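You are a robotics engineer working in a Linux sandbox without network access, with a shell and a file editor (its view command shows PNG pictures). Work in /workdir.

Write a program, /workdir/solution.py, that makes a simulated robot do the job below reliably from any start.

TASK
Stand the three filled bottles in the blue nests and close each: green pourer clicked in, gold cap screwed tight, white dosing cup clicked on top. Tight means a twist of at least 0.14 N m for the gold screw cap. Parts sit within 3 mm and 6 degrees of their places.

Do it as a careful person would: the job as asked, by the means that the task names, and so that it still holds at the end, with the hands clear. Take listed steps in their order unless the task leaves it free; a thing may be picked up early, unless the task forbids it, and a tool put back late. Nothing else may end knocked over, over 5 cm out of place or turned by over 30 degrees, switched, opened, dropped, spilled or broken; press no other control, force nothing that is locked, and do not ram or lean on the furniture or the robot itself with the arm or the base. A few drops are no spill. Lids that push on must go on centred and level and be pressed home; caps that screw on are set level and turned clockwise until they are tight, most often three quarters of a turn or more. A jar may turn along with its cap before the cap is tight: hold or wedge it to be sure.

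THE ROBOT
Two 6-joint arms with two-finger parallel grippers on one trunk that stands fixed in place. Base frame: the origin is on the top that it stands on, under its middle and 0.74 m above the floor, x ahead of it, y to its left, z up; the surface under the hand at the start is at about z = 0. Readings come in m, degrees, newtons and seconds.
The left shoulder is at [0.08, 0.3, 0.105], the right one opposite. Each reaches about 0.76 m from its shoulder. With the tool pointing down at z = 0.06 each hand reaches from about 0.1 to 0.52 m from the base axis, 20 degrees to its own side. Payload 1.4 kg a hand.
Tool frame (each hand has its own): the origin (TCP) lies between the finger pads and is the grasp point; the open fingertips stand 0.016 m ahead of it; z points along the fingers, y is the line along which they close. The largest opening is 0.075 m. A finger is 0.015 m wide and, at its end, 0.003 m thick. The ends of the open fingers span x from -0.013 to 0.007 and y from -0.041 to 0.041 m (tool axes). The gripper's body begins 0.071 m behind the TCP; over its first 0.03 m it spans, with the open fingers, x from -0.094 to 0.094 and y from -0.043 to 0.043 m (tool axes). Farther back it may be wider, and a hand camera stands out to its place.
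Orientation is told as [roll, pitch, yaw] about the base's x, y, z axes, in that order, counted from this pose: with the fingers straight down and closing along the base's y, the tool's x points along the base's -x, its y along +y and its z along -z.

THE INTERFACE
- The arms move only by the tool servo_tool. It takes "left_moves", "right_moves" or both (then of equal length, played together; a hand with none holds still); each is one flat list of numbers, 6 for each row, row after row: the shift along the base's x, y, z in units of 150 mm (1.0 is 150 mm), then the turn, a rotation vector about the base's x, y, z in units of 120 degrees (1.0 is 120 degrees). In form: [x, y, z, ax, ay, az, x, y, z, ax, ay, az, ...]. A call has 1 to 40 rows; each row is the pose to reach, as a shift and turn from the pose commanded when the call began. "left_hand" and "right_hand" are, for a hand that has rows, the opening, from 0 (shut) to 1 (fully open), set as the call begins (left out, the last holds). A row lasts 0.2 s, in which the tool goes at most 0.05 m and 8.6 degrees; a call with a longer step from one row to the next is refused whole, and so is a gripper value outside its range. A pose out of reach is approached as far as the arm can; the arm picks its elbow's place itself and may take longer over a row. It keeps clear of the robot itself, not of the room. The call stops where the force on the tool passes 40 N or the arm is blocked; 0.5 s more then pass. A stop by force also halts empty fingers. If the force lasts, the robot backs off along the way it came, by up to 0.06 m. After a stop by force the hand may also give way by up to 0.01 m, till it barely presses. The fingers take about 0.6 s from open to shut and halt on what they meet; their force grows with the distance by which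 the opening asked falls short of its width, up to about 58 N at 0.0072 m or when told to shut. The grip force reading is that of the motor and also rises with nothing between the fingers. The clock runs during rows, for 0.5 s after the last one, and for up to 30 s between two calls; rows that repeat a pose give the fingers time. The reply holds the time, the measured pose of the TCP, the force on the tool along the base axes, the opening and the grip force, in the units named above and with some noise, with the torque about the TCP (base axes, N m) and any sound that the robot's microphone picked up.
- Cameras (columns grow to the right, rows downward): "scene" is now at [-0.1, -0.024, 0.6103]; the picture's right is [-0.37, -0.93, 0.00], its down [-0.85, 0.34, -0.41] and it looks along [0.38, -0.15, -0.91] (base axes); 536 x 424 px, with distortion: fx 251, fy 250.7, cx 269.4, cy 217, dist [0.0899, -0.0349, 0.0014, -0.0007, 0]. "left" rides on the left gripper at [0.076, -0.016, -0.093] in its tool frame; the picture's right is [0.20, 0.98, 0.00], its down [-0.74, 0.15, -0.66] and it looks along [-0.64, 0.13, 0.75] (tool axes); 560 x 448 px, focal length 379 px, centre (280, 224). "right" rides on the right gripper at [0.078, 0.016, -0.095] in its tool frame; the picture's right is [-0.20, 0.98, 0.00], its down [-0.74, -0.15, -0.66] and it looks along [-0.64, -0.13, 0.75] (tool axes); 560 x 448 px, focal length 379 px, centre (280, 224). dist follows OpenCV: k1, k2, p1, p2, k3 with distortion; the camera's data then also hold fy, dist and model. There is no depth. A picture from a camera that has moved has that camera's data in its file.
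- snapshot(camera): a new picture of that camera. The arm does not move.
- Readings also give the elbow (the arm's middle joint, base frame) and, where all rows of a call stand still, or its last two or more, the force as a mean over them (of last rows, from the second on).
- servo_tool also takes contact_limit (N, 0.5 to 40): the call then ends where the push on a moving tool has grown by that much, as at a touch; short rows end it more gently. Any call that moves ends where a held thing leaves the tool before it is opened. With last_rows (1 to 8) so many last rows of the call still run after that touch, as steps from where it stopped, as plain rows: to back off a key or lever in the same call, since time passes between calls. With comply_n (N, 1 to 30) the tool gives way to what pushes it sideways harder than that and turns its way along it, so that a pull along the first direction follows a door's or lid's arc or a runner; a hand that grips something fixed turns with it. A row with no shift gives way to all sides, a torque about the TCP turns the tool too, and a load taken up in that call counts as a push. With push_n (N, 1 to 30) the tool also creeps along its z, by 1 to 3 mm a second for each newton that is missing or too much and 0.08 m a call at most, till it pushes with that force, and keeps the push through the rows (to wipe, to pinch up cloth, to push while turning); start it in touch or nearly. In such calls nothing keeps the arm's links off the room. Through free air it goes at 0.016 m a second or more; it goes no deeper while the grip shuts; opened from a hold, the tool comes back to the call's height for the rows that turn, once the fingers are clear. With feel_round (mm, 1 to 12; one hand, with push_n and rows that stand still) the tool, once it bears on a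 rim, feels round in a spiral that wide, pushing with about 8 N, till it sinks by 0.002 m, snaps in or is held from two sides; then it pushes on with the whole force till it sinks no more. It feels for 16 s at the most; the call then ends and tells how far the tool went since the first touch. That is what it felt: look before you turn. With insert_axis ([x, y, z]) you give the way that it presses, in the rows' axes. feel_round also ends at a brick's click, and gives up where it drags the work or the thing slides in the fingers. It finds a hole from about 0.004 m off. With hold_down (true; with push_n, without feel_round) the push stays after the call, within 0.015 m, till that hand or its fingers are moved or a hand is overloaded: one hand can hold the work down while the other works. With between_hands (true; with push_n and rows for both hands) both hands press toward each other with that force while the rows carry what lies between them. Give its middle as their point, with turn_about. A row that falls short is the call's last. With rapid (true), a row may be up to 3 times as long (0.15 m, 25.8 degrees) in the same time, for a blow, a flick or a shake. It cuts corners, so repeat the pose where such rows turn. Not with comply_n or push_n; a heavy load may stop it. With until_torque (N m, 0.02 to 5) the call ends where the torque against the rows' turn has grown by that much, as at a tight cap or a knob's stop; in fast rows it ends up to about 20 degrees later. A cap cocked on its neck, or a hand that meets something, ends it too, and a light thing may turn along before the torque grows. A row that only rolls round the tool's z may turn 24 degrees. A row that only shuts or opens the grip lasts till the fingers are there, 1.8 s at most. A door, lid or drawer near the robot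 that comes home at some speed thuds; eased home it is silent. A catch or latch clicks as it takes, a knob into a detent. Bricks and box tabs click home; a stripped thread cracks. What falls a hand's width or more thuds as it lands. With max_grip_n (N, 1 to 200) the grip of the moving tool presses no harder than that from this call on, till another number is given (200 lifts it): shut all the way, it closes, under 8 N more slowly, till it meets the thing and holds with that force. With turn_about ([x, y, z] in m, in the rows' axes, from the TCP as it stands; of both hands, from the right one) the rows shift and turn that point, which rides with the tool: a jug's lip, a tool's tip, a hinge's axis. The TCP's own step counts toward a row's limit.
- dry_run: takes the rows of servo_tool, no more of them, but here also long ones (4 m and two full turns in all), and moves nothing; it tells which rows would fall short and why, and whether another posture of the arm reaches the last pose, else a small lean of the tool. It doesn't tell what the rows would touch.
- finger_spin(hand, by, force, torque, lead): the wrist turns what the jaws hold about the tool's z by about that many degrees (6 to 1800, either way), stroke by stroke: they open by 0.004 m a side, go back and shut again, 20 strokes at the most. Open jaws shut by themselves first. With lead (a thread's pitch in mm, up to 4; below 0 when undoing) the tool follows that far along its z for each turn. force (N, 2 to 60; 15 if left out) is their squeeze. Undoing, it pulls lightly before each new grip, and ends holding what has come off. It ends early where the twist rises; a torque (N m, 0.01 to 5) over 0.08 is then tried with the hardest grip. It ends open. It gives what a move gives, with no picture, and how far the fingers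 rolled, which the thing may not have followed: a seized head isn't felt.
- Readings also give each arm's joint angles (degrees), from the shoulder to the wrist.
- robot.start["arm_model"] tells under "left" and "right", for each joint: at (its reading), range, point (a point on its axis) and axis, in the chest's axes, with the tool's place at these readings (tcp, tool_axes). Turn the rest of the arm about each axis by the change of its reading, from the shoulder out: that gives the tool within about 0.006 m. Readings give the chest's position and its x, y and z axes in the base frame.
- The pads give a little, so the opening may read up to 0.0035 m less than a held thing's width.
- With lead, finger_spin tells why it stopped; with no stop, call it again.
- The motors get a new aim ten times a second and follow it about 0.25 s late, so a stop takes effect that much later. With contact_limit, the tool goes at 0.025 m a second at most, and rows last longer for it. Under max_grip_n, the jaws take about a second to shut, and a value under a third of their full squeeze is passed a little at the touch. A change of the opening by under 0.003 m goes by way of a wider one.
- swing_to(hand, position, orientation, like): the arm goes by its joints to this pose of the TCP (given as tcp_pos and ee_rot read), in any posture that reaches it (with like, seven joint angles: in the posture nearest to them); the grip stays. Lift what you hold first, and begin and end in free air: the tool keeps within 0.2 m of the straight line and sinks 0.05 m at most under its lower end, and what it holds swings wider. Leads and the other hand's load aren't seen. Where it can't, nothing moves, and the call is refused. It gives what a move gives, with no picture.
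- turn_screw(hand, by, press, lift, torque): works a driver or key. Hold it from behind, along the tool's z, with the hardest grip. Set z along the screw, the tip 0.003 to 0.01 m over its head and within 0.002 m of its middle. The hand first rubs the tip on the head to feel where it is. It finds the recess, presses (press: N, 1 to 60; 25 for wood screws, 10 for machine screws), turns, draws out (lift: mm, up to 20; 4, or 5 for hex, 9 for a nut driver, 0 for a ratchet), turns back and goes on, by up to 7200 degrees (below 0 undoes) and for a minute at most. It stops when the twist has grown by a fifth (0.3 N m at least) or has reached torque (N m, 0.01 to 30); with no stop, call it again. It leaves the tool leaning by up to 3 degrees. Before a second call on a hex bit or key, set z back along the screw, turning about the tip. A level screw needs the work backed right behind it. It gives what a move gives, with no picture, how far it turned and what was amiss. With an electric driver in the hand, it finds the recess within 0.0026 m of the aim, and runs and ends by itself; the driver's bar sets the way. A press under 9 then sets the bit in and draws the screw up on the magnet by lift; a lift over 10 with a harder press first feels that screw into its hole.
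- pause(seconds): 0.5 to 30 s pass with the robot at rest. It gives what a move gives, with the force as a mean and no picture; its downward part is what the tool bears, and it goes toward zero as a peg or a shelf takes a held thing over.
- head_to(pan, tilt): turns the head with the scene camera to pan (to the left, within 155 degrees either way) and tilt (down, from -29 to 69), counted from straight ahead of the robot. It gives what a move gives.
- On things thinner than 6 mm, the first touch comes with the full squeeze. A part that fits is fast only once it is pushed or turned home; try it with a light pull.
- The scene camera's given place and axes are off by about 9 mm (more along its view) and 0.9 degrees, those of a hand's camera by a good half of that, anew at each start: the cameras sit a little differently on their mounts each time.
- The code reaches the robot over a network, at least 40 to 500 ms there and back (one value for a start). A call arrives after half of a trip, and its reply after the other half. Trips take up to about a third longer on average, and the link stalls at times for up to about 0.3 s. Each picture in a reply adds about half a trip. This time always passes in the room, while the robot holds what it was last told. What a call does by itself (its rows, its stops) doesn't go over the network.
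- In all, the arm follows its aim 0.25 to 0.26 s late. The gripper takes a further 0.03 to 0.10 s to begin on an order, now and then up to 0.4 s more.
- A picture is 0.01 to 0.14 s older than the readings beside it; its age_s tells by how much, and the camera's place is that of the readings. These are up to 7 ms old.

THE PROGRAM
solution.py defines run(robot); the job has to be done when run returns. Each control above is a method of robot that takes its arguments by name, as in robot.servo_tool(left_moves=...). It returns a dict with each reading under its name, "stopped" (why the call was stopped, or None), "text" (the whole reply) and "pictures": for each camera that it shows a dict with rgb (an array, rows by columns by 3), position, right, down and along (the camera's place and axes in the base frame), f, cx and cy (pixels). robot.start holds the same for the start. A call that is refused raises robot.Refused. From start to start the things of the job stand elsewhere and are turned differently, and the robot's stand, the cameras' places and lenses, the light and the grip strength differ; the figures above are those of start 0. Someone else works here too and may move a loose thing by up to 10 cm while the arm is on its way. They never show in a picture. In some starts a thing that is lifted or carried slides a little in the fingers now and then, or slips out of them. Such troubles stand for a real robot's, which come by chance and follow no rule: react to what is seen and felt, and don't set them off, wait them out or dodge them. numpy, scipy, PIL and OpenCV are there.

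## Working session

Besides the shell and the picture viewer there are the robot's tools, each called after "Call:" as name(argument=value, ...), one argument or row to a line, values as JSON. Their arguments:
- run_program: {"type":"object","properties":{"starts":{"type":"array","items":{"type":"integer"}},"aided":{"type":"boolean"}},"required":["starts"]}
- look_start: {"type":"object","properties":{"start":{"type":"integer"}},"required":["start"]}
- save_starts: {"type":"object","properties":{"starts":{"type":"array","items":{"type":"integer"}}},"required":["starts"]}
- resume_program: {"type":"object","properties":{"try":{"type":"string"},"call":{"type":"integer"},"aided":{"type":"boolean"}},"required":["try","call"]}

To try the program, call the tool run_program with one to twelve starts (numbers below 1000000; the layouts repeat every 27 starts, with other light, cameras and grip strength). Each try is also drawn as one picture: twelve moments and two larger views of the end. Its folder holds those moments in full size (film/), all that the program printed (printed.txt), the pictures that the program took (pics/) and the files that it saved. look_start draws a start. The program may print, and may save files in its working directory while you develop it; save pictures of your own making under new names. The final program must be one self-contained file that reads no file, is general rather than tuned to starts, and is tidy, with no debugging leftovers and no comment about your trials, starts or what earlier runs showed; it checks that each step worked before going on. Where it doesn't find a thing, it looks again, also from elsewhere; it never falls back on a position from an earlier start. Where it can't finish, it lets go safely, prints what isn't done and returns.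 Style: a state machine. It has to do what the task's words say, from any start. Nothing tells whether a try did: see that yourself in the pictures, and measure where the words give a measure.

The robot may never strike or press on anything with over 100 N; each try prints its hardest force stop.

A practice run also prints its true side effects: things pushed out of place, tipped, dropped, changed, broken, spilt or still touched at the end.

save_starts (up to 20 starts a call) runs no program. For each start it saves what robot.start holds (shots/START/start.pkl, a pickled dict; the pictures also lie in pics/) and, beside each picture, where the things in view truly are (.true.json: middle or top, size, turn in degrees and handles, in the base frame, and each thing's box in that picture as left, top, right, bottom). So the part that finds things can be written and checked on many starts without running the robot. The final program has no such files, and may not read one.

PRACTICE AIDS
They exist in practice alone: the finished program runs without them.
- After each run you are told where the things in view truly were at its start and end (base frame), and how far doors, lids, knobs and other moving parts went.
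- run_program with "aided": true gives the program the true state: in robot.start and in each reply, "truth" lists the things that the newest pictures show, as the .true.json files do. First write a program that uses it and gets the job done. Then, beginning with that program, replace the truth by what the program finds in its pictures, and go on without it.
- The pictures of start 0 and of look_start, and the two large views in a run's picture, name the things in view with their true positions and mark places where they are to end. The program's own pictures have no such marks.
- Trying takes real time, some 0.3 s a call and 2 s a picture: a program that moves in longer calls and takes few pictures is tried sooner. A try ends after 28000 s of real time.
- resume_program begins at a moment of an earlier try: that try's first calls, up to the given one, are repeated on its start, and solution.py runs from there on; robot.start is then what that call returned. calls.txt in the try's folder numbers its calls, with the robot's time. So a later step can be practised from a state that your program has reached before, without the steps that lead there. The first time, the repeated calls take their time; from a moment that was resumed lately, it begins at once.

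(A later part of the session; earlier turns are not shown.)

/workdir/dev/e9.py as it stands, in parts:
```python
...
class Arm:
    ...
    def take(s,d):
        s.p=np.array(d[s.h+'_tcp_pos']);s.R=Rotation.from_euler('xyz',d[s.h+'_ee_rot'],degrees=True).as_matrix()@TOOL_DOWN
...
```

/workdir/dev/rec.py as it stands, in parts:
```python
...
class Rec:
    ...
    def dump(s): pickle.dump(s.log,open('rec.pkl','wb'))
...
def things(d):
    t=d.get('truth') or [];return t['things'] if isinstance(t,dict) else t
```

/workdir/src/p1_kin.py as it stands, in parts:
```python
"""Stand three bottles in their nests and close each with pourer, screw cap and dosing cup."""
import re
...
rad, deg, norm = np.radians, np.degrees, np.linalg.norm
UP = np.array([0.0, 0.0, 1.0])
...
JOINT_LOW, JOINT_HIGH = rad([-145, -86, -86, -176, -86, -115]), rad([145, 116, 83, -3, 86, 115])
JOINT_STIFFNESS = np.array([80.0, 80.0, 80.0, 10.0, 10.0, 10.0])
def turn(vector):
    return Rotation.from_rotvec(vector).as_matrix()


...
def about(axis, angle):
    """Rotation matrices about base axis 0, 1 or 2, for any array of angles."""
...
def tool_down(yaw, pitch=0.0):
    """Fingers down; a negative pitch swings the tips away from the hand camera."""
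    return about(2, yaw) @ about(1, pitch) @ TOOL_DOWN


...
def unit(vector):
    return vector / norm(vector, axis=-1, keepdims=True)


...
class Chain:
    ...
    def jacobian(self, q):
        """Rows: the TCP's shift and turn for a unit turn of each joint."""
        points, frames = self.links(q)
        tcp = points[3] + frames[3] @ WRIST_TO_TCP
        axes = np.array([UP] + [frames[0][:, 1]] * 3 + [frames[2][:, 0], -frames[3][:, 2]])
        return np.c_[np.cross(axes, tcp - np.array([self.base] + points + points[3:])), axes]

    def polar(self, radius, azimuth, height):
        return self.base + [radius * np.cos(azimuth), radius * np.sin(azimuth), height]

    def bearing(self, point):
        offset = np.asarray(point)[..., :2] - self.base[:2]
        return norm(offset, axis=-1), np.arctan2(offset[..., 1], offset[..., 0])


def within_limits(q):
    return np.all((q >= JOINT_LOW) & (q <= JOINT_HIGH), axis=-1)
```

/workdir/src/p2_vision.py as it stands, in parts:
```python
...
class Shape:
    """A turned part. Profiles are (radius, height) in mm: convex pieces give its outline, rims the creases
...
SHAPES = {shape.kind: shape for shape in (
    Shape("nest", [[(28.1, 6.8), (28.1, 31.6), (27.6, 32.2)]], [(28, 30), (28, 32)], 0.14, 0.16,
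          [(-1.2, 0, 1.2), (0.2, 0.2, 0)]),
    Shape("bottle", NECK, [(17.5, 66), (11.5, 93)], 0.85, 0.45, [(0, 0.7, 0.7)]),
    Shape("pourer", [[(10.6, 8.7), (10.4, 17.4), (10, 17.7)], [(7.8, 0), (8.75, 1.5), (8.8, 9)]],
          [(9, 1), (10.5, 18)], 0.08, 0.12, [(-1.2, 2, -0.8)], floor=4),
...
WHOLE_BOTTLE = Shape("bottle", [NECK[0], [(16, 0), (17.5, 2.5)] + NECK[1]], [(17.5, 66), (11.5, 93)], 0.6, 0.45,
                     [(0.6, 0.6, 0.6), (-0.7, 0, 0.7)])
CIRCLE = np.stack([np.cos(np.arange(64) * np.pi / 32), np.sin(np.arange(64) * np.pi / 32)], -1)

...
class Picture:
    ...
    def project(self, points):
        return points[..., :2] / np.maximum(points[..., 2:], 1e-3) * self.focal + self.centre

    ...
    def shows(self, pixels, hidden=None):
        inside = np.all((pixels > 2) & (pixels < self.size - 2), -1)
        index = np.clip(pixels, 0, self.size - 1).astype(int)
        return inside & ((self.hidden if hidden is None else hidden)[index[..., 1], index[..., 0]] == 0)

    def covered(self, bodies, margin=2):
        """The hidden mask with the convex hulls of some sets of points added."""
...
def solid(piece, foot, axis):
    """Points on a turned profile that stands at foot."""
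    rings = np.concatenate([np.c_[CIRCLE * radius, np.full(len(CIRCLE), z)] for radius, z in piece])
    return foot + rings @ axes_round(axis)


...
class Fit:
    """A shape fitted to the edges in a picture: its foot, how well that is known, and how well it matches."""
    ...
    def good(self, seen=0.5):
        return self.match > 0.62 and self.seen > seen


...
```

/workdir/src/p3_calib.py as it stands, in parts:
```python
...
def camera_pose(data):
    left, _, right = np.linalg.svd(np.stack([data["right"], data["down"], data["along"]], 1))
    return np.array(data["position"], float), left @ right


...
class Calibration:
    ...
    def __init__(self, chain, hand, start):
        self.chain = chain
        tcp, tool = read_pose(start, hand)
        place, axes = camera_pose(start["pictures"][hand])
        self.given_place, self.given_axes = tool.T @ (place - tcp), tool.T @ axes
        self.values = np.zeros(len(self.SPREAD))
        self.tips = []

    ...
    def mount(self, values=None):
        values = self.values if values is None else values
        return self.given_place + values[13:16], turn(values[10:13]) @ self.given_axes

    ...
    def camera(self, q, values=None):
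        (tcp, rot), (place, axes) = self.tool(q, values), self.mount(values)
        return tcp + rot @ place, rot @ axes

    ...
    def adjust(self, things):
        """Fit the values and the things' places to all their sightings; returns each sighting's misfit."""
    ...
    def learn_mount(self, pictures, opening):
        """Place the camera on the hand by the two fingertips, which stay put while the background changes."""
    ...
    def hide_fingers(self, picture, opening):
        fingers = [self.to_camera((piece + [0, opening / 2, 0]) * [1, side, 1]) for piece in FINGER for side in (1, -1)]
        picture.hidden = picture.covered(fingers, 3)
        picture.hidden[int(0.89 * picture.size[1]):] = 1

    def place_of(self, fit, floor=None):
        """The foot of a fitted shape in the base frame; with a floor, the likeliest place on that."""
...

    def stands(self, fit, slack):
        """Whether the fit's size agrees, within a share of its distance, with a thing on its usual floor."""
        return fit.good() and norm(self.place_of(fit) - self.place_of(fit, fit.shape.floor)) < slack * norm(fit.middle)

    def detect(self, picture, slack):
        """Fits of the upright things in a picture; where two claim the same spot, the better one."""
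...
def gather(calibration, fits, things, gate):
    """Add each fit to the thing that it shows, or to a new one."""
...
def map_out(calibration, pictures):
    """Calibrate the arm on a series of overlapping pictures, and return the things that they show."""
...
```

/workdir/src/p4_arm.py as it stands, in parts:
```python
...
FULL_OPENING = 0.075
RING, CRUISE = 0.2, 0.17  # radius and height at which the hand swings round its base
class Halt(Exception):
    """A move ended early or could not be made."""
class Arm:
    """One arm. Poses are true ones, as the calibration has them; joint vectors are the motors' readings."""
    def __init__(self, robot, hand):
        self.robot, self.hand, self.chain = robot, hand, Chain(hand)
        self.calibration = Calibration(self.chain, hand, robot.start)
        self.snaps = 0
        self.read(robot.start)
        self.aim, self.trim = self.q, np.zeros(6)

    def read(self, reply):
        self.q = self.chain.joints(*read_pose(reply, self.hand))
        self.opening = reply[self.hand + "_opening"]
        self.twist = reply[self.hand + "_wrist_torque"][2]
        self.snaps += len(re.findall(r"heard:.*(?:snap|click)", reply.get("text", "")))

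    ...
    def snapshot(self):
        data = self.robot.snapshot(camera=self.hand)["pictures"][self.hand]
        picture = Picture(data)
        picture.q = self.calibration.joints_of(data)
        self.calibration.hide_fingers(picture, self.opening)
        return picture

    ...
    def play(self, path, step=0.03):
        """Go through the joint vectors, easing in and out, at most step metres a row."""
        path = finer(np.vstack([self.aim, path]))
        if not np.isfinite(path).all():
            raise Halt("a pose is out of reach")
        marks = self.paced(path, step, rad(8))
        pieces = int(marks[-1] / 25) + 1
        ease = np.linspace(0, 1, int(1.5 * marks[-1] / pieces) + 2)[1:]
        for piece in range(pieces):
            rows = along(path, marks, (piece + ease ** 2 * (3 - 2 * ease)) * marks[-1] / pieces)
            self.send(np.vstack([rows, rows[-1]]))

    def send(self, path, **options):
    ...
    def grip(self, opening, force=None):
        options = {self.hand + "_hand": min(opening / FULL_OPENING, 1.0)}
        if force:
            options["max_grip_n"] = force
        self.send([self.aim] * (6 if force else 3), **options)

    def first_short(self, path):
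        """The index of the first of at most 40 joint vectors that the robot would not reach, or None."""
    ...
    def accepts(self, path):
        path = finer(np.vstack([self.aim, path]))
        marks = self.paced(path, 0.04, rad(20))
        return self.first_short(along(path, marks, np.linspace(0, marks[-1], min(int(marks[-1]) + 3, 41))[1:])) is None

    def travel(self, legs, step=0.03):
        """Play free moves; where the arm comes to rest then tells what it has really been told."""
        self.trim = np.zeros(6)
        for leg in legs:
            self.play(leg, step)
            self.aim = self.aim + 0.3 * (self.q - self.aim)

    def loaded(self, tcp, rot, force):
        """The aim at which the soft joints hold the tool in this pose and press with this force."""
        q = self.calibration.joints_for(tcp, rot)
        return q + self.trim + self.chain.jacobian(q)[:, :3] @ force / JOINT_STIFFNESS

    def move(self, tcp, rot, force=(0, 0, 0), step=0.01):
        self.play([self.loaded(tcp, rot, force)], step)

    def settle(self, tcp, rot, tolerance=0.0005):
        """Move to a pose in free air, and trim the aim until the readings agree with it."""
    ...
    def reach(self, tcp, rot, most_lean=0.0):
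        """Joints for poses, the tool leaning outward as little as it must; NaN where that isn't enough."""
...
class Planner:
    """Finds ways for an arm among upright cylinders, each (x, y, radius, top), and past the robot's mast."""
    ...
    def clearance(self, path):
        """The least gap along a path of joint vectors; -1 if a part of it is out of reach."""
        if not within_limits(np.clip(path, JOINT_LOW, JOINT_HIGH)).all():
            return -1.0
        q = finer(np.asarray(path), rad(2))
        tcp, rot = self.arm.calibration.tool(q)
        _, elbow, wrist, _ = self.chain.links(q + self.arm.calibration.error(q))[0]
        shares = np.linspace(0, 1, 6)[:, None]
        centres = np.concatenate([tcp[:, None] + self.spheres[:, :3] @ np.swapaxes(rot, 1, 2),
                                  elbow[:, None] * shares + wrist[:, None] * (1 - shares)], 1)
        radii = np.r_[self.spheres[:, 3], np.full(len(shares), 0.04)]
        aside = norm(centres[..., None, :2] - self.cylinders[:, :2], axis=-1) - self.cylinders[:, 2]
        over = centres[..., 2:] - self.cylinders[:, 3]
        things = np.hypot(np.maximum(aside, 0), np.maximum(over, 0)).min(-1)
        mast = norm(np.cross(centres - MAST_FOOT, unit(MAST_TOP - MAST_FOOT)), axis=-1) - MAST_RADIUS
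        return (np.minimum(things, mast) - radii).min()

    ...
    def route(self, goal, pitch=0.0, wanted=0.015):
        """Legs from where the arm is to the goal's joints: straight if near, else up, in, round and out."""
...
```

```bash
cd /workdir; python - <<'E'
s=open('src/p4_arm.py').read()
s=s.replace('''        self.twist = reply[self.hand + "_wrist_torque"][2]
''','''        self.wrench = np.r_[reply[self.hand + "_wrist_force"], reply[self.hand + "_wrist_torque"]]
''')
s=s.replace('''            self.aim, self.trim = self.q, np.zeros(6)
            raise''','''            self.aim = self.q - self.chain.jacobian(self.q) @ self.wrench / JOINT_STIFFNESS
            self.trim = np.zeros(6)
            raise''')
s=s.replace("if not within_limits(np.clip(path, JOINT_LOW, JOINT_HIGH)).all():","if not np.isfinite(path).all():")
open('src/p4_arm.py','w').write(s)
s=open('src/p3_calib.py').read()
s=s.replace('''    def stands(self''','''    def refit(self, picture, shape, foot, hidden=None, level=True):
        """The fit of an upright shape expected near this foot; if level, at just that height."""
        place, axes = self.camera(picture.q)
        prior = np.eye(3) / 0.03 ** 2 + level * np.outer(axes[2], axes[2]) / 2e-5 ** 2
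        return Fit(picture, shape, (foot - place) @ axes, axes[2], hidden, prior, (10, 6, 4, 2.5, 2))

    def stands(self''')
open('src/p3_calib.py','w').write(s)
E
cat > src/p5_job.py <<'E'
from p4_arm import *  # build: drop


# ---------------------------------------------------------------- the job

class Part:
    """How a kind of part is handled. Lengths are in mm: the TCP's height over the foot and the width when
    held, and the foot's height where it first touches its place, where it has gone in, and where it ends."""

    def __init__(self, name, shape, hold, width, entry, inside, seat, squeeze, press, snaps=False):
        self.name, self.shape, self.kind = name, shape, shape.kind
        self.hold, self.width, self.entry, self.inside, self.seat = np.array([hold, width, entry, inside, seat]) * 1e-3
        self.squeeze, self.press, self.snaps = squeeze, press, snaps


STEPS = [Part("bottle", WHOLE_BOTTLE, 50, 34, 32, 12, 8, squeeze=30, press=2),
         Part("pourer", SHAPES["pourer"], 28, 20.2, 101, 97.5, 92, squeeze=30, press=11, snaps=True),
         Part("screw cap", SHAPES["cap"], 22, 26.6, 110, 96.5, 94, squeeze=200, press=4),
         Part("dosing cup", SHAPES["cup"], 25, 33, 113.5, 94, 89.5, squeeze=30, press=15, snaps=True)]
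BOTTLE, POURER, CAP, CUP = STEPS
CAP_HOME = 0.0895
TIGHT = 0.25  # N m, well over the twist asked for because the reading is rough
NESTS = 3
# Offsets in mm, along the hand's x and y, at which a part that stays on the rim is tried again.
PECKS = np.array([(0, 0), (0, 0), (1.3, 0), (-1.3, 0), (0, 1.2), (0, -1.2), (2.6, 0), (-2.6, 0)]) * 1e-3
# Views as (radius, azimuth, height, hand's turn, pitch), for the right arm; they mirror for the left.
SURVEY = ([(0.19, azimuth, 0.165, 0, 0) for azimuth in np.linspace(-95, 95, 9)]
          + [(0.21, azimuth, 0.16, -80, 0) for azimuth in (70, 35, 0, -35)]
          + [(0.21, azimuth, 0.16, 80, 0) for azimuth in (-70, -35, 0, 35)]
          + [(0.21, 35, 0.19, 20, -15), (0.21, -50, 0.19, -20, -15)])
SEARCH = [(radius, azimuth, height, turned, pitch) for azimuth in range(-105, 106, 15)
          for radius, height, turned, pitch in ((0.2, 0.19, 0, -15), (0.17, 0.16, 0, 0))] + SURVEY[9:17]


class Lost(Exception):
    """The part is no longer in the hand."""


class Held:
    """A part in the hand: its foot and axis in the camera's axes, kept up to date from pictures."""

    def __init__(self, part, calibration, fit, floor, pitch):
        self.part, self.calibration, self.pitch, self.axis = part, calibration, pitch, fit.axis
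        self.origin = calibration.place_of(fit, floor)
        place, axes = calibration.camera(fit.picture.q)
        self.foot = (self.origin - place) @ axes
        self.scale = norm(self.middle) / norm(fit.middle)

    @property
    def middle(self):
        return self.foot + self.axis * self.part.shape.middle

    def in_tool(self):
        place, axes = self.calibration.mount()
        return place + axes @ self.foot, axes @ self.axis

    def spheres(self):
        (foot, axis), shape = self.in_tool(), self.part.shape
        return [(*(foot + axis * z), shape.radius) for z in np.arange(0.6 * shape.radius, shape.height, 0.015)]

    def gauge(self, picture):
        """Follow any sliding in the fingers; false if the part isn't seen."""
        fits = [Fit(picture, self.part.shape, self.foot - self.axis * slid, self.axis) for slid in (0, 0.004, 0.009, -0.004)]
        fit = max(fits, key=lambda fit: fit.match + 0.05 * (fit is fits[0]))
        if fit.match < 0.45:
            return False
        moved = norm(np.cross(unit(fit.middle), self.middle)) ** 2
        share = moved / (moved + 0.001 ** 2)
        distance = share * self.scale * norm(fit.middle) + (1 - share) * norm(self.middle)
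        self.foot = unit(fit.middle) * distance - self.axis * self.part.shape.middle
        return True

    def pose(self, foot, yaw):
        """The tool's pose that stands the part upright on this spot."""
        own_foot, axis = self.in_tool()
        rot = tool_down(yaw, self.pitch)
        rot = turn(np.cross(rot @ axis, UP)) @ rot
        return foot - rot @ own_foot, rot

    def height(self, arm):
        tcp, rot = arm.pose
        return (tcp + rot @ self.in_tool()[0])[2]


class Job:
    """The state machine. Each state is a method that returns the next one, or None at the end."""

    def __init__(self, robot):
        self.arms = [Arm(robot, hand) for hand in ("right", "left")]
        self.arms.sort(key=lambda arm: -blue_near(robot.start["pictures"]["scene"], arm.chain))
        self.things, self.nests, self.notes = [], [], []
        self.part = self.target = self.nest = self.held = self.yaw = None
        self.tries = {part: 0 for part in STEPS}
        self.given_up = set()

    @property
    def arm(self):
        return self.arms[0]

    @property
    def calibration(self):
        return self.arm.calibration

    def run(self):
        state, mishaps = self.survey, 0
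        while state and mishaps < 25:
            try:
                trace(self, state)  # build: drop
                state = state()
            except (Halt, Lost) as trouble:
                print(f"{state.__name__}: {trouble}")
                state, mishaps = self.recover, mishaps + 1
        self.report()

    # ------------------------------------------------------------ knowledge

    def loose(self, kind=None):
        return [thing for thing in self.things if not thing.gone and thing.kind != "nest" and kind in (None, thing.kind)]

    def open_nests(self, part):
        return [nest for nest in self.nests if len(nest.stack) == STEPS.index(part) and nest not in self.given_up]

    def planner(self, opening, without=None):
        cylinders = [(*thing.foot[:2], thing.shape.radius, thing.foot[2] + thing.shape.height)
                     for thing in self.loose() + self.nests if thing is not without]
        cylinders += [(*nest.foot[:2], 0.018, nest.stack[-1].seat + nest.stack[-1].shape.height)
                      for nest in self.nests if nest.stack and nest is not without]
        return Planner(self.arm, cylinders, opening, self.held.spheres() if self.held else ())

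    def observe(self):
        """Take a picture and bring the map up to date with it; things that should show but don't are dropped."""
        picture = self.arm.snapshot()
        fits = [fit for fit in self.calibration.detect(picture, 0.06) if fit.shape.kind == "nest" or all(
            norm((self.calibration.place_of(fit) - nest.foot)[:2]) > 0.03 for nest in self.nests)]
        gather(self.calibration, fits, self.things, 0.01)
        place, axes = self.calibration.camera(picture.q)
        standing = [(thing.foot, thing.shape) for thing in self.loose() if thing.kind != "bottle"]
        standing += [(thing.foot, WHOLE_BOTTLE) for thing in self.loose("bottle") + [n for n in self.nests if n.stack]]
        for thing in self.loose():
            core = (solid(thing.shape.core, thing.foot, UP) - place) @ axes
            if thing.fits[-1].picture is picture:
                thing.doubt = 0
            elif 0.05 < core[:, 2].min() < 0.4 and picture.shows(picture.project(core)).mean() > 0.95:
                nearer = [(solid(np.concatenate(shape.pieces), foot, UP) - place) @ axes for foot, shape in standing
                          if norm(foot - place) < norm(thing.foot - place) - 0.005]
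                hidden = picture.covered([body for body in nearer if body[:, 2].min() > 0.02])
                thing.doubt += picture.shows(picture.project(core), hidden).mean() > 0.9
                thing.gone = thing.doubt >= min(len(thing.fits), 2)
        self.calibration.adjust(self.things)
        return picture

    def find_on_nest(self, picture, part):
        """Where the thing stands that this part goes on or in: the nest, or the bottle in it."""
        place, axes = self.calibration.camera(picture.q)
        bodies = [(solid(piece, self.nest.foot * [1, 1, 0] + UP * z, UP) - place) @ axes
                  for done in self.nest.stack[1:] for piece in done.shape.pieces for z in (done.seat, CAP_HOME)]
        if self.held:
            bodies += [solid(piece, self.held.foot, self.held.axis) for piece in self.held.part.shape.pieces]
        shape, floor = (SHAPES["nest"], 0.0) if part is BOTTLE else (SHAPES["bottle"], BOTTLE.seat)
        fit = self.calibration.refit(picture, shape, np.r_[self.nest.foot[:2], floor], picture.covered(bodies, 4))
        foot = self.calibration.place_of(fit)
        trace(self, "target", fit, foot)  # build: drop
        return foot * [1, 1, 0] if fit.good(0.15) and norm((foot - self.nest.foot)[:2]) < 0.007 else None

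    # ------------------------------------------------------------ moves

    def view(self, arm, radius, azimuth, height, turned, pitch):
        azimuth, turned = rad(azimuth) * -arm.chain.side, rad(turned) * -arm.chain.side
        return arm.reach(arm.chain.polar(radius, azimuth, height), tool_down(azimuth + turned, rad(pitch)), rad(12))

    def go(self, goal, then=(), opening=None):
        """Travel to the goal's joints if there is a clear way there, and on through then; false if not."""
        pitch = self.held.pitch if self.held else 0.0
        legs = self.planner(opening or self.arm.opening).route(goal, pitch)
        if legs is None or not self.arm.accepts([*legs, *then]):
            return False
        if opening:
            self.arm.grip(opening)
        self.arm.travel([[q] for q in legs], 0.022 if self.held else 0.035)
        return True

    def rise(self, height):
        """Straight up, as far toward this height as the arm gets."""
        tcp, rot = self.arm.pose
        heights = np.linspace(0, max(height - tcp[2], 0), 9)[1:]
        column = self.arm.reach(tcp + np.outer(heights, UP), rot, rad(12))
        column = column[np.cumprod(np.isfinite(column[:, 0])) > 0]
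        if len(column):
            self.arm.play(column + self.arm.trim, 0.015)

    def check_grip(self):
        if self.arm.opening < self.held.part.width - 0.006:
            self.held = None
            raise Lost(f"the {self.part.name} has left the hand")

    # ------------------------------------------------------------ states

    def survey(self):
        """Look round with the arm next to the nests, which also calibrates it."""
        for arm in self.arms:
            azimuth = deg(arm.chain.bearing(arm.pose[0])[1]) * -arm.chain.side
            arm.travel([[self.view(arm, arm.chain.bearing(arm.pose[0])[0], azimuth, 0.15, 0, 0)],
                        [self.view(arm, 0.19, azimuth, 0.165, 0, 0)]])
        for _ in self.arms:
            arm, idle = self.arms
            idle.travel([[self.view(idle, 0.19, -75, 0.165, 0, 0)]])
            pictures = []
            for view in SURVEY:
                arm.travel([[self.view(arm, *view)]], 0.035)
                pictures.append(arm.snapshot())
            arm.calibration.learn_mount(pictures, arm.opening)
            for picture in pictures:
                arm.calibration.hide_fingers(picture, arm.opening)
            self.things = map_out(arm.calibration, pictures)
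            self.nests = sorted((thing for thing in self.things if thing.kind == "nest"), key=lambda nest: -len(nest.fits))[:NESTS]
            if len(self.nests) > 1:
                break
            self.arms.reverse()
        return self.choose

    def choose(self):
        """Settle on the next kind of part and the one of them to take."""
        self.nests += [thing for thing in self.things if thing.kind == "nest" and thing not in self.nests][:NESTS - len(self.nests)]
        self.part = next((part for part in STEPS if self.open_nests(part)), None)
        if self.part is None:
            return self.withdraw
        self.tries[self.part] += 1
        if self.tries[self.part] > 12:
            self.given_up.update(self.open_nests(self.part))
            return self.choose
        return self.search if self.lacking() else self.approach

    def lacking(self):
        return len(self.nests) < NESTS or len(self.loose(self.part.kind)) < len(self.open_nests(self.part))

    def search(self):
        """Look from more places, beginning near where such a part was last seen, until none is missing."""
        missed = [thing for thing in self.things if thing.kind == self.part.kind]
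        last = self.target.foot if self.target in missed else missed[0].foot if missed else self.arm.pose[0]
        azimuth = deg(self.arm.chain.bearing(last)[1]) * -self.arm.chain.side
        for view in sorted(SEARCH, key=lambda view: abs(view[1] + 0.5 * view[3] - azimuth)):
            if self.go(self.view(self.arm, *view), opening=FULL_OPENING):
                self.observe()
                if not self.lacking():
                    break
        if not self.loose(self.part.kind):
            self.given_up.update(self.open_nests(self.part))
            return self.choose
        return self.approach

    def column(self, foot, yaw, pitch):
        """Joints from above a part down to the grasp."""
        heights = self.part.hold + np.linspace(0.075 if self.part is BOTTLE else 0.06, 0, 7)
        return self.arm.reach(foot + np.outer(heights, UP), tool_down(yaw, pitch), rad(12))

    def grasps(self, thing):
        """Ways to take a thing, each (cost, yaw, pitch): upright fingers and wide gaps are best."""
        planner = self.planner(self.part.width + 0.026, without=thing)
        radius, azimuth = self.arm.chain.bearing(thing.foot)
        farther = self.arm.chain.polar(radius + 0.006, azimuth, thing.foot[2] + self.part.hold + 0.004)
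        ways = []
        for pitch in (0, -10, -20, -30, -40):
            for turned in range(-105, 106, 15):
                yaw = azimuth + rad(turned)
                if np.isfinite(self.arm.reach(farther, tool_down(yaw, rad(pitch)))).all():
                    gap = planner.clearance(self.column(thing.foot, yaw, rad(pitch)))
                    if gap > 0.003:
                        ways.append((3 * abs(pitch) + 0.25 * abs(turned) + 4e3 * max(0.015 - gap, 0), yaw, rad(pitch)))
        return ways

    def approach(self):
        """Go above the part that is easiest to take, and look at it."""
        ways = [(cost + 200 * self.arm.chain.bearing(thing.foot)[0] + 60 * thing.doubt + 60 / len(thing.fits), yaw, pitch, thing)
                for thing in self.loose(self.part.kind) for cost, yaw, pitch in self.grasps(thing)]
        for _, self.yaw, self.pitch, self.target in sorted(ways, key=lambda way: way[0])[:40]:
            column = self.column(self.target.foot, self.yaw, self.pitch)
            if self.go(column[0], column[1:], self.part.width + 0.026):
                break
        else:
            raise Halt(f"no clear way to a {self.part.name}")
        picture = self.observe()
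        if self.target.fits[-1].picture is not picture:
            self.target.gone = True
            return self.choose
        return self.pick

    def pick(self):
        """Come down round the part, centre on it by eye, grip it, note how it sits in the hand, and lift."""
        part, arm, thing = self.part, self.arm, self.target
        foot = self.calibration.place_of(thing.fits[-1], thing.shape.floor)
        column = self.column(foot, self.yaw, self.pitch)
        if self.planner(arm.opening, without=thing).clearance(column) < 0.002:
            return self.choose
        arm.play(column, 0.015)
        rot = tool_down(self.yaw, self.pitch)
        fit = self.calibration.refit(arm.snapshot(), part.shape, foot, level=False)
        trace(self, "grasp", fit, foot)  # build: drop
        if fit.match < 0.5:
            thing.gone = True
            self.rise(foot[2] + part.hold + 0.07)
            return self.choose
        floor = thing.shape.floor if self.calibration.place_of(fit)[2] > 0.001 else 0.0
        foot = self.calibration.place_of(fit, floor)
        arm.settle(foot + UP * part.hold, rot, 0.0008)
        arm.grip(0, part.squeeze)
        fit = self.calibration.refit(arm.snapshot(), part.shape, foot, level=False)
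        trace(self, "gripped", fit, foot)  # build: drop
        thing.gone = True
        if fit.match < 0.5 or abs(arm.opening - part.width) > 0.003:
            raise Lost(f"the {part.name} isn't properly in the fingers")
        self.held = Held(part, self.calibration, fit, floor, self.pitch)
        self.rise(foot[2] + part.hold + 0.07)
        return self.carry

    def carry(self):
        """Take the part to just above a nest that waits for it, with the hand turned so that it has room there."""
        arm, chain = self.arm, self.arm.chain
        self.check_grip()
        nests = sorted(self.open_nests(self.part), key=lambda nest: chain.bearing(nest.foot)[0], reverse=bool(self.held.pitch))
        for self.nest in nests:
            radius, azimuth = chain.bearing(self.nest.foot)
            planner = self.planner(self.part.width + 0.014, without=self.nest)
            for inward in (0.012, 0.005, 0.0):
                for turned in sorted(np.arange(-90, 91, 7.5), key=lambda turned: abs(turned - 12 * chain.side)):
                    self.yaw = azimuth + rad(turned)
                    feet = [(radius, self.part.entry + 0.012), (radius - inward, self.part.entry), (radius - inward, self.part.seat)]
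                    path = np.array([arm.reach(*self.held.pose(chain.polar(r, azimuth, z), self.yaw)) for r, z in feet])
                    if planner.clearance(path) > 0.005 and self.go(path[0], path[1:]):
                        return self.insert
        return self.set_down

    def align(self, peck):
        """Bring the part's foot just over its place, going by pictures that show both."""
        spot, seen = self.nest.foot * [1, 1, 0], False
        for _ in range(4):
            self.check_grip()
            picture = self.arm.snapshot()
            if not self.held.gauge(picture):
                return None
            found = self.find_on_nest(picture, self.part)
            spot, seen = (spot, seen) if found is None else (found, True)
            goal = spot + tool_down(self.yaw)[:, :2] @ peck
            tcp, rot = self.held.pose(goal + UP * (self.part.entry + 0.003), self.yaw)
            trace(self, "align", tcp)  # build: drop
            if norm((tcp - self.arm.pose[0]) * [1, 1, 0.3]) < 0.0005:
                break
            self.arm.settle(tcp, rot, 0.0004)
        return goal if seen else None

    def lower(self, spot):
        """Let the part down in steps, wiggling it where it catches; true once it has gone in."""
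        part, arm, held = self.part, self.arm, self.held
        height, wiggles = part.entry, 2
        while height > part.seat - 0.001:
            height = max(height - 0.0045, part.seat - 0.001)
            arm.move(*held.pose(spot + UP * height, self.yaw), step=0.004)
            trace(self, "lower", height)  # build: drop
            while held.height(arm) > max(height + 0.003, part.inside):
                if not wiggles:
                    return False
                wiggles -= 1
                self.wiggle(spot + UP * (held.height(arm) - 0.004))
                trace(self, "wiggled", height)  # build: drop
        return True

    def wiggle(self, foot):
        """Twist the lightly pressed part to and fro while its foot goes round a small spiral."""
        share = np.linspace(0, 1, 25)[1:]
        spiral = 0.003 * np.sin(np.pi * share)[:, None] * np.c_[np.cos(4 * np.pi * share), np.sin(4 * np.pi * share), 0 * share]
        for twist in rad([8, 4, 0]):
            yaws = self.yaw - twist * np.sin(6 * np.pi * share)
            path = [self.arm.loaded(*self.held.pose(foot + offset, yaw), np.zeros(3)) for offset, yaw in zip(spiral, yaws)]
            if self.arm.first_short(path) is None:
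                return self.arm.send(path + path[-1:])

    def insert(self):
        """Put the part in its place and press it home; where it stays on the rim, lift it and try again."""
        part, arm = self.part, self.arm
        for peck in PECKS:
            spot = self.align(peck)
            if spot is not None and self.lower(spot):
                break
            arm.move(*self.held.pose(self.nest.foot * [1, 1, 0] + UP * (part.entry + 0.008), self.yaw))
        else:
            return self.set_down
        self.snaps_before = arm.snaps
        tcp, rot = self.held.pose(spot + UP * part.seat, self.yaw)
        for strength in (1, 1.6):
            arm.move(tcp, rot, -UP * part.press * strength, 0.005)
            trace(self, "pressed", strength)  # build: drop
            if arm.snaps > self.snaps_before or not part.snaps:
                break
        arm.move(np.r_[tcp[:2], arm.pose[0][2]], rot)
        arm.grip(part.width + 0.016)
        self.held = None
        self.rise(part.seat + part.shape.height + 0.028)
        return self.inspect

    def height_on_nest(self, part, expected):
        """How high the foot of a part on the nest's axis is, or None if it doesn't show there."""
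        picture = self.arm.snapshot()
        below = self.find_on_nest(picture, part) if part is not BOTTLE else None
        centre = self.nest.foot * [1, 1, 0] if below is None else below
        shape = MOUNTED.get(part.kind, SHAPES[part.kind])
        fits = [self.calibration.refit(picture, shape, centre + UP * (expected + extra)) for extra in (0, 0.005)]
        fit = max(fits, key=lambda fit: fit.match)
        eye, middle = self.calibration.camera(picture.q)[0], self.calibration.place_of(fit) + UP * shape.middle
        ray = middle - eye
        nearest = eye + ray * ((centre - eye)[:2] @ ray[:2]) / (ray[:2] @ ray[:2])
        trace(self, "mounted", fit, nearest - UP * shape.middle, centre)  # build: drop
        return nearest[2] - shape.middle if fit.match > 0.4 and norm((nearest - centre)[:2]) < 0.003 else None

    def inspect(self):
        """See that the part sits where it should."""
        self.nest.stack.append(self.part)
        height = self.height_on_nest(self.part, self.part.seat)
        if height is None or abs(height - self.part.seat) > 0.003:
            self.notes.append(f"a {self.part.name} doesn't look seated")
        return self.screw if self.part is CAP else self.choose

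    def screwing_aim(self, tcp, yaw, press, side):
        """The aim that presses on the cap and, to wedge the bottle in its nest, leans it away from the arm's base."""
        outward = about(2, self.arm.chain.bearing(tcp)[1])[:, 0] * (side > 0)
        rot = turn(np.cross(UP, outward) * rad(4)) @ tool_down(yaw)
        return self.arm.loaded(tcp + 0.006 * outward, rot, side * outward - press * UP)

    def stroke_range(self, tcp, loads):
        """The highest and lowest yaw, from the present one, through which the hand can turn under these loads."""
        ends = []
        for sense in (1, -1):
            yaws, count = self.yaw + sense * rad(np.arange(0, 200, 5)), 40
            for load in loads:
                path = np.array([self.screwing_aim(tcp, yaw, *load) for yaw in yaws[:count]])
                count = int(np.cumprod(within_limits(path)).sum())
                short = self.arm.first_short(path[:count]) if count else None
                count = max(count if short is None else short - 1, 1)
            ends.append(yaws[count - 1])
        return ends

    def screw(self):
        """Turn the cap down stroke by stroke, pressing so that the bottle stays put; then wedge it and pull tight."""
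        arm = self.arm
        centre = self.find_on_nest(arm.snapshot(), CAP)
        tcp = (self.nest.foot * [1, 1, 0] if centre is None else centre) + UP * (CAP_HOME + CAP.hold + 0.002)
        arm.settle(tcp, tool_down(self.yaw), 0.0008)
        high, low = self.stroke_range(tcp, [(0, 0), (20, 0)])
        wedge_high, wedge_low = self.stroke_range(tcp, [(0, 0), (20, 16)])
        trace(self, "range", high, low, wedge_high, wedge_low)  # build: drop
        turned = 0.0
        while turned < rad(560) and high - low > rad(8):
            stroke = min(high - low, rad(190))
            self.stroke(tcp, (high + low + stroke) / 2, [stroke], 0)
            turned += stroke
        stroke = min(wedge_high - wedge_low, rad(60))
        start = np.clip(arm.chain.bearing(tcp)[1] + stroke / 2, wedge_low + stroke, wedge_high)
        twists = []
        for side in (13, 14, 16, 16, 16, 16, 16, 16):
            twists += self.stroke(tcp, start, [stroke / 4] * 4, side)
            if sorted(twists)[-2] > TIGHT:
                break
        else:
            self.notes.append("a screw cap wasn't felt to be tight")
        self.rise(CAP_HOME + CAP.shape.height + 0.028)
        height = self.height_on_nest(CAP, CAP_HOME)
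        if height is None or height > CAP_HOME + 0.0025:
            self.notes.append("a screw cap doesn't look screwed down")
        return self.choose

    def stroke(self, tcp, start, turns, side):
        """Grip the cap at the start yaw, turn it clockwise in parts, and let go; returns the twist after each."""
        arm = self.arm
        arm.play([self.screwing_aim(tcp, yaw, 0, 0) for yaw in np.linspace(self.yaw, start, 30)])
        self.yaw, twists = start, []
        arm.grip(0, CAP.squeeze)
        if abs(arm.opening - CAP.width) > 0.003:
            raise Lost("the screw cap isn't between the fingers")
        arm.play([self.screwing_aim(tcp, start, 20, side)], 0.012)
        for angle in turns:
            arm.play([self.screwing_aim(tcp, yaw, 20, side) for yaw in np.linspace(self.yaw, self.yaw - angle, 30)])
            self.yaw -= angle
            twists.append(arm.wrench[5])
            trace(self, "turned", side)  # build: drop
        arm.play([self.screwing_aim(tcp, self.yaw, 0, 0)], 0.012)
        arm.grip(CAP.width + 0.016)
        return twists

    def set_down(self):
        """Stand the part back where it came from."""
        held, arm = self.held, self.arm
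        azimuth = arm.chain.bearing(held.origin)[1]
        planner = self.planner(held.part.width + 0.016)
        for turned in sorted(range(-105, 106, 15), key=abs):
            tcp, rot = held.pose(held.origin, azimuth + rad(turned))
            column = arm.reach(tcp + np.outer(np.linspace(0.06, -0.001, 7), UP), rot, rad(12))
            if np.isfinite(arm.reach(tcp, rot)).all() and planner.clearance(column) > 0.003 and self.go(column[0], column[1:]):
                arm.play(column, 0.008)
                arm.grip(held.part.width + 0.02)
                self.held = None
                self.rise(tcp[2] + 0.07)
                self.observe()
                return self.choose
        raise Halt("no clear way to set the part down")

    def recover(self):
        """After a mishap: take the load off, get clear, and carry on from what the hand holds."""
        arm = self.arm
        arm.play([arm.q], 0.01)
        if self.held and arm.opening < self.held.part.width - 0.006:
            self.held = None
        if not self.held:
            arm.grip(max(arm.opening, self.part.width + 0.02) if self.part else FULL_OPENING)
        self.rise(0.15)
        return self.carry if self.held else self.choose if self.things else self.survey

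    def withdraw(self):
        azimuth = deg(self.arm.chain.bearing(self.arm.pose[0])[1]) * -self.arm.chain.side
        self.go(self.view(self.arm, RING, min(azimuth, -60), CRUISE, 0, 0))

    def report(self):
        for number in range(NESTS):
            done = len(self.nests[number].stack) if number < len(self.nests) else 0
            if done < len(STEPS):
                self.notes.append(f"nest {number + 1} lacks its " + ", ".join(part.name for part in STEPS[done:]))
        print("Not done: " + "; ".join(self.notes) if self.notes else "All three bottles stand closed in their nests.")


def blue_near(scene, chain):
    """How many strongly blue pixels of the scene picture lie on the bench near an arm's base."""
    hue, saturation, value = cv2.split(cv2.cvtColor(scene["rgb"], cv2.COLOR_RGB2HSV))
    rows, columns = np.nonzero((hue > 97) & (hue < 116) & (saturation > 150) & (value > 90))
    place, axes = camera_pose(scene)
    rays = np.c_[(columns - scene["cx"]) / scene["f"], (rows - scene["cy"]) / scene["f"], np.ones(len(rows))] @ axes.T
    return np.sum(chain.bearing(place + rays * (0.025 - place[2]) / rays[:, 2:])[0] < 0.28)


def run(robot):
    Job(robot).run()
E
python - <<'E'
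s=open('/workdir/src/p2_vision.py').read()
s=s.replace("CIRCLE = np","""MOUNTED = {"pourer": Shape("pourer", [[(10.6, 8.7), (10.4, 17.4), (10, 17.7)]], [(10.5, 9), (10.5, 18)], 0.08, 0.12,
                           [(-1.2, 2, -0.8)])}
CIRCLE = np""",1)
open('/workdir/src/p2_vision.py','w').write(s)
E
cat > dev/harness.py <<'E'
"""Practice harness: runs src/ with tracing and a recorder."""
import sys,traceback,re;sys.path[:0]=['/workdir/dev','/workdir/src']
import numpy as np,p5_job as J
from p5_job import *
from rec import Rec,things
np.set_printoptions(precision=1,suppress=True,linewidth=200)
LOG=open('trace.txt','w');R=None
def truth_near(job,word,p):
    for n,kw,d in R.log[::-1]:
        T=[t for t in things(d) if word in t['name']]
        if n=='snapshot':
            if not T:return ''
            t=min(T,key=lambda t:norm(np.array(t['centre'])-p));return f"T[{word} {t['centre']} yaw{t['yaw']:.0f} tilt{t['tilt']} z{t['foot_top_z'][0]}]"
    return ''
W=dict(bottle='amber',pourer='pourer',cap='gold',cup='dosing')
def trace(job,what,*a):
    arm=job.arm;tcp,rot=arm.pose;t=next((d['time_s'] for n,kw,d in R.log[::-1] if 'time_s' in d),0);o=''
    if callable(what): o=f"== {what.__name__} {job.part.name if job.part else ''} tcp{tcp*1e3} "+' '.join(f'{k}{len(job.loose(k))}' for k in W)
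    elif what=='target': o=f"  target m{a[0].match:.2f} s{a[0].seen:.2f} rel nest {(a[1]-job.nest.foot)*1e3}"
    elif what in('grasp','gripped'):
        f=a[0];c=job.calibration;o=f"  {what} m{f.match:.2f} s{f.seen:.2f} free z {c.place_of(f)[2]*1e3:.1f} moved {(c.place_of(f,a[1][2])-a[1])*1e3} in tool {(c.place_of(f,a[1][2])-tcp)@rot*1e3} op {arm.opening} yaw {deg(job.yaw-arm.chain.bearing(tcp)[1]):.0f} pitch {deg(job.pitch):.0f} r {arm.chain.bearing(tcp)[0]:.3f}"
    elif what=='align': o=f"  align err(tool) {(a[0]-tcp)@rot*1e3} held {job.held.in_tool()[0]*1e3} sc{job.held.scale:.3f} yaw {deg(job.yaw-arm.chain.bearing(tcp)[1]):.0f} r {arm.chain.bearing(tcp)[0]:.3f} "+truth_near(job,W[job.part.kind],tcp)
    elif what in('lower','wiggled','pressed'): o=f"  {what} {a[0]*1e3:.1f} foot {job.held.height(arm)*1e3:.1f} F{arm.wrench[:3]} snaps {arm.snaps}"
    elif what=='mounted': o=f"  mounted m{a[0].match:.2f} {(a[1]-a[2])*1e3} "+truth_near(job,W[job.part.kind],a[1])
    elif what=='range': o=f"  range {deg(np.array(a)-arm.chain.bearing(tcp)[1])}"
    elif what=='turned':
        o=f"  turned side {a[0]} yaw {deg(job.yaw):.0f} Tz {arm.wrench[5]:.2f} F{arm.wrench[:3]} z {tcp[2]*1e3:.1f}"
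        if R.start.get('truth') and PEEK: R.snapshot(camera=arm.hand);o+=truth_near(job,'gold',tcp)+truth_near(job,'amber',tcp)
    else: o=f"  {what} {a}"
    print(f'{len(R.log)-1:4d} {t:5.0f} {o}',file=LOG,flush=True)
PEEK=False
J.trace=trace
def run(robot):
    global R
    R=Rec(robot)
    import builtins
    def both(*a,**k): builtins.print(*a,**k);builtins.print('!!',*a,file=LOG,flush=True)
    J.print=both
    try: J.run(R)
    except Exception: both(traceback.format_exc()[-1200:])
    for i,(n,kw,d) in enumerate(R.log):
        for l in d.get('text','').split('\n'):
            if l.startswith('heard') and 'snap' not in l: both('call',i,l)
    R.dump()
E
cat > solution.py <<'E'
import sys;sys.path[:0]=['/workdir/dev']
import harness
harness.PEEK=True
run=harness.run
E
cd src; python -c "import p5_job"
```

```text
(no output)
```

Call:
run_program(
  starts=[3],
  aided=true,
)

```text
start 3: the program ran to its end; ended at 1870 s after 1074 calls; force stops 0; side effects: none; picture: runs/021_start3/film.png
truly, at the start (base frame, m): filled amber bottle middle [0.117, -0.085, 0.047], turned -105.0 degrees; filled amber bottle middle [0.184, 0.056, 0.047], turned -162.0 degrees; filled amber bottle middle [0.104, 0.022, 0.047], turned -103.0 degrees; green pourer middle [0.14, -0.459, 0.013], turned 145.0 degrees; gold screw cap middle [0.194, -0.497, 0.016], turned 145.0 degrees; white dosing cup middle [0.249, -0.534, 0.017], turned 145.0 degrees; green pourer middle [0.103, -0.513, 0.013], turned 145.0 degrees; gold screw cap middle [0.157, -0.551, 0.016], turned 145.0 degrees; white dosing cup middle [0.211, -0.589, 0.017], turned 145.0 degrees; green pourer middle [0.065, -0.568, 0.013], turned 145.0 degrees; gold screw cap middle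 [0.119, -0.605, 0.016], turned 145.0 degrees; white dosing cup middle [0.173, -0.643, 0.017], turned 145.0 degrees; grey closure tray middle [0.157, -0.551, 0.006], turned -125.0 degrees
truly, at the end (base frame, m): filled amber bottle middle [0.195, -0.3, 0.055], turned 64.0 degrees; filled amber bottle middle [0.195, -0.2, 0.055], turned 29.0 degrees; filled amber bottle middle [0.195, -0.1, 0.055], turned 156.0 degrees; white dosing cup middle [0.195, -0.299, 0.104], turned -149.0 degrees; white dosing cup middle [0.195, -0.2, 0.103], turned -113.0 degrees; white dosing cup middle [0.195, -0.1, 0.103], turned -89.0 degrees; grey closure tray middle [0.157, -0.551, 0.006], turned -125.0 degrees; leaflet middle [0.46, -0.266, 0.133], turned -80.0 degrees
screw: stopped in row 4 (right hand): the held thing left the tool; the commanded pose is now the measured one
screw: stopped in row 4 (right hand): the held thing left the tool; the commanded pose is now the measured one
All three bottles stand closed in their nests.
```

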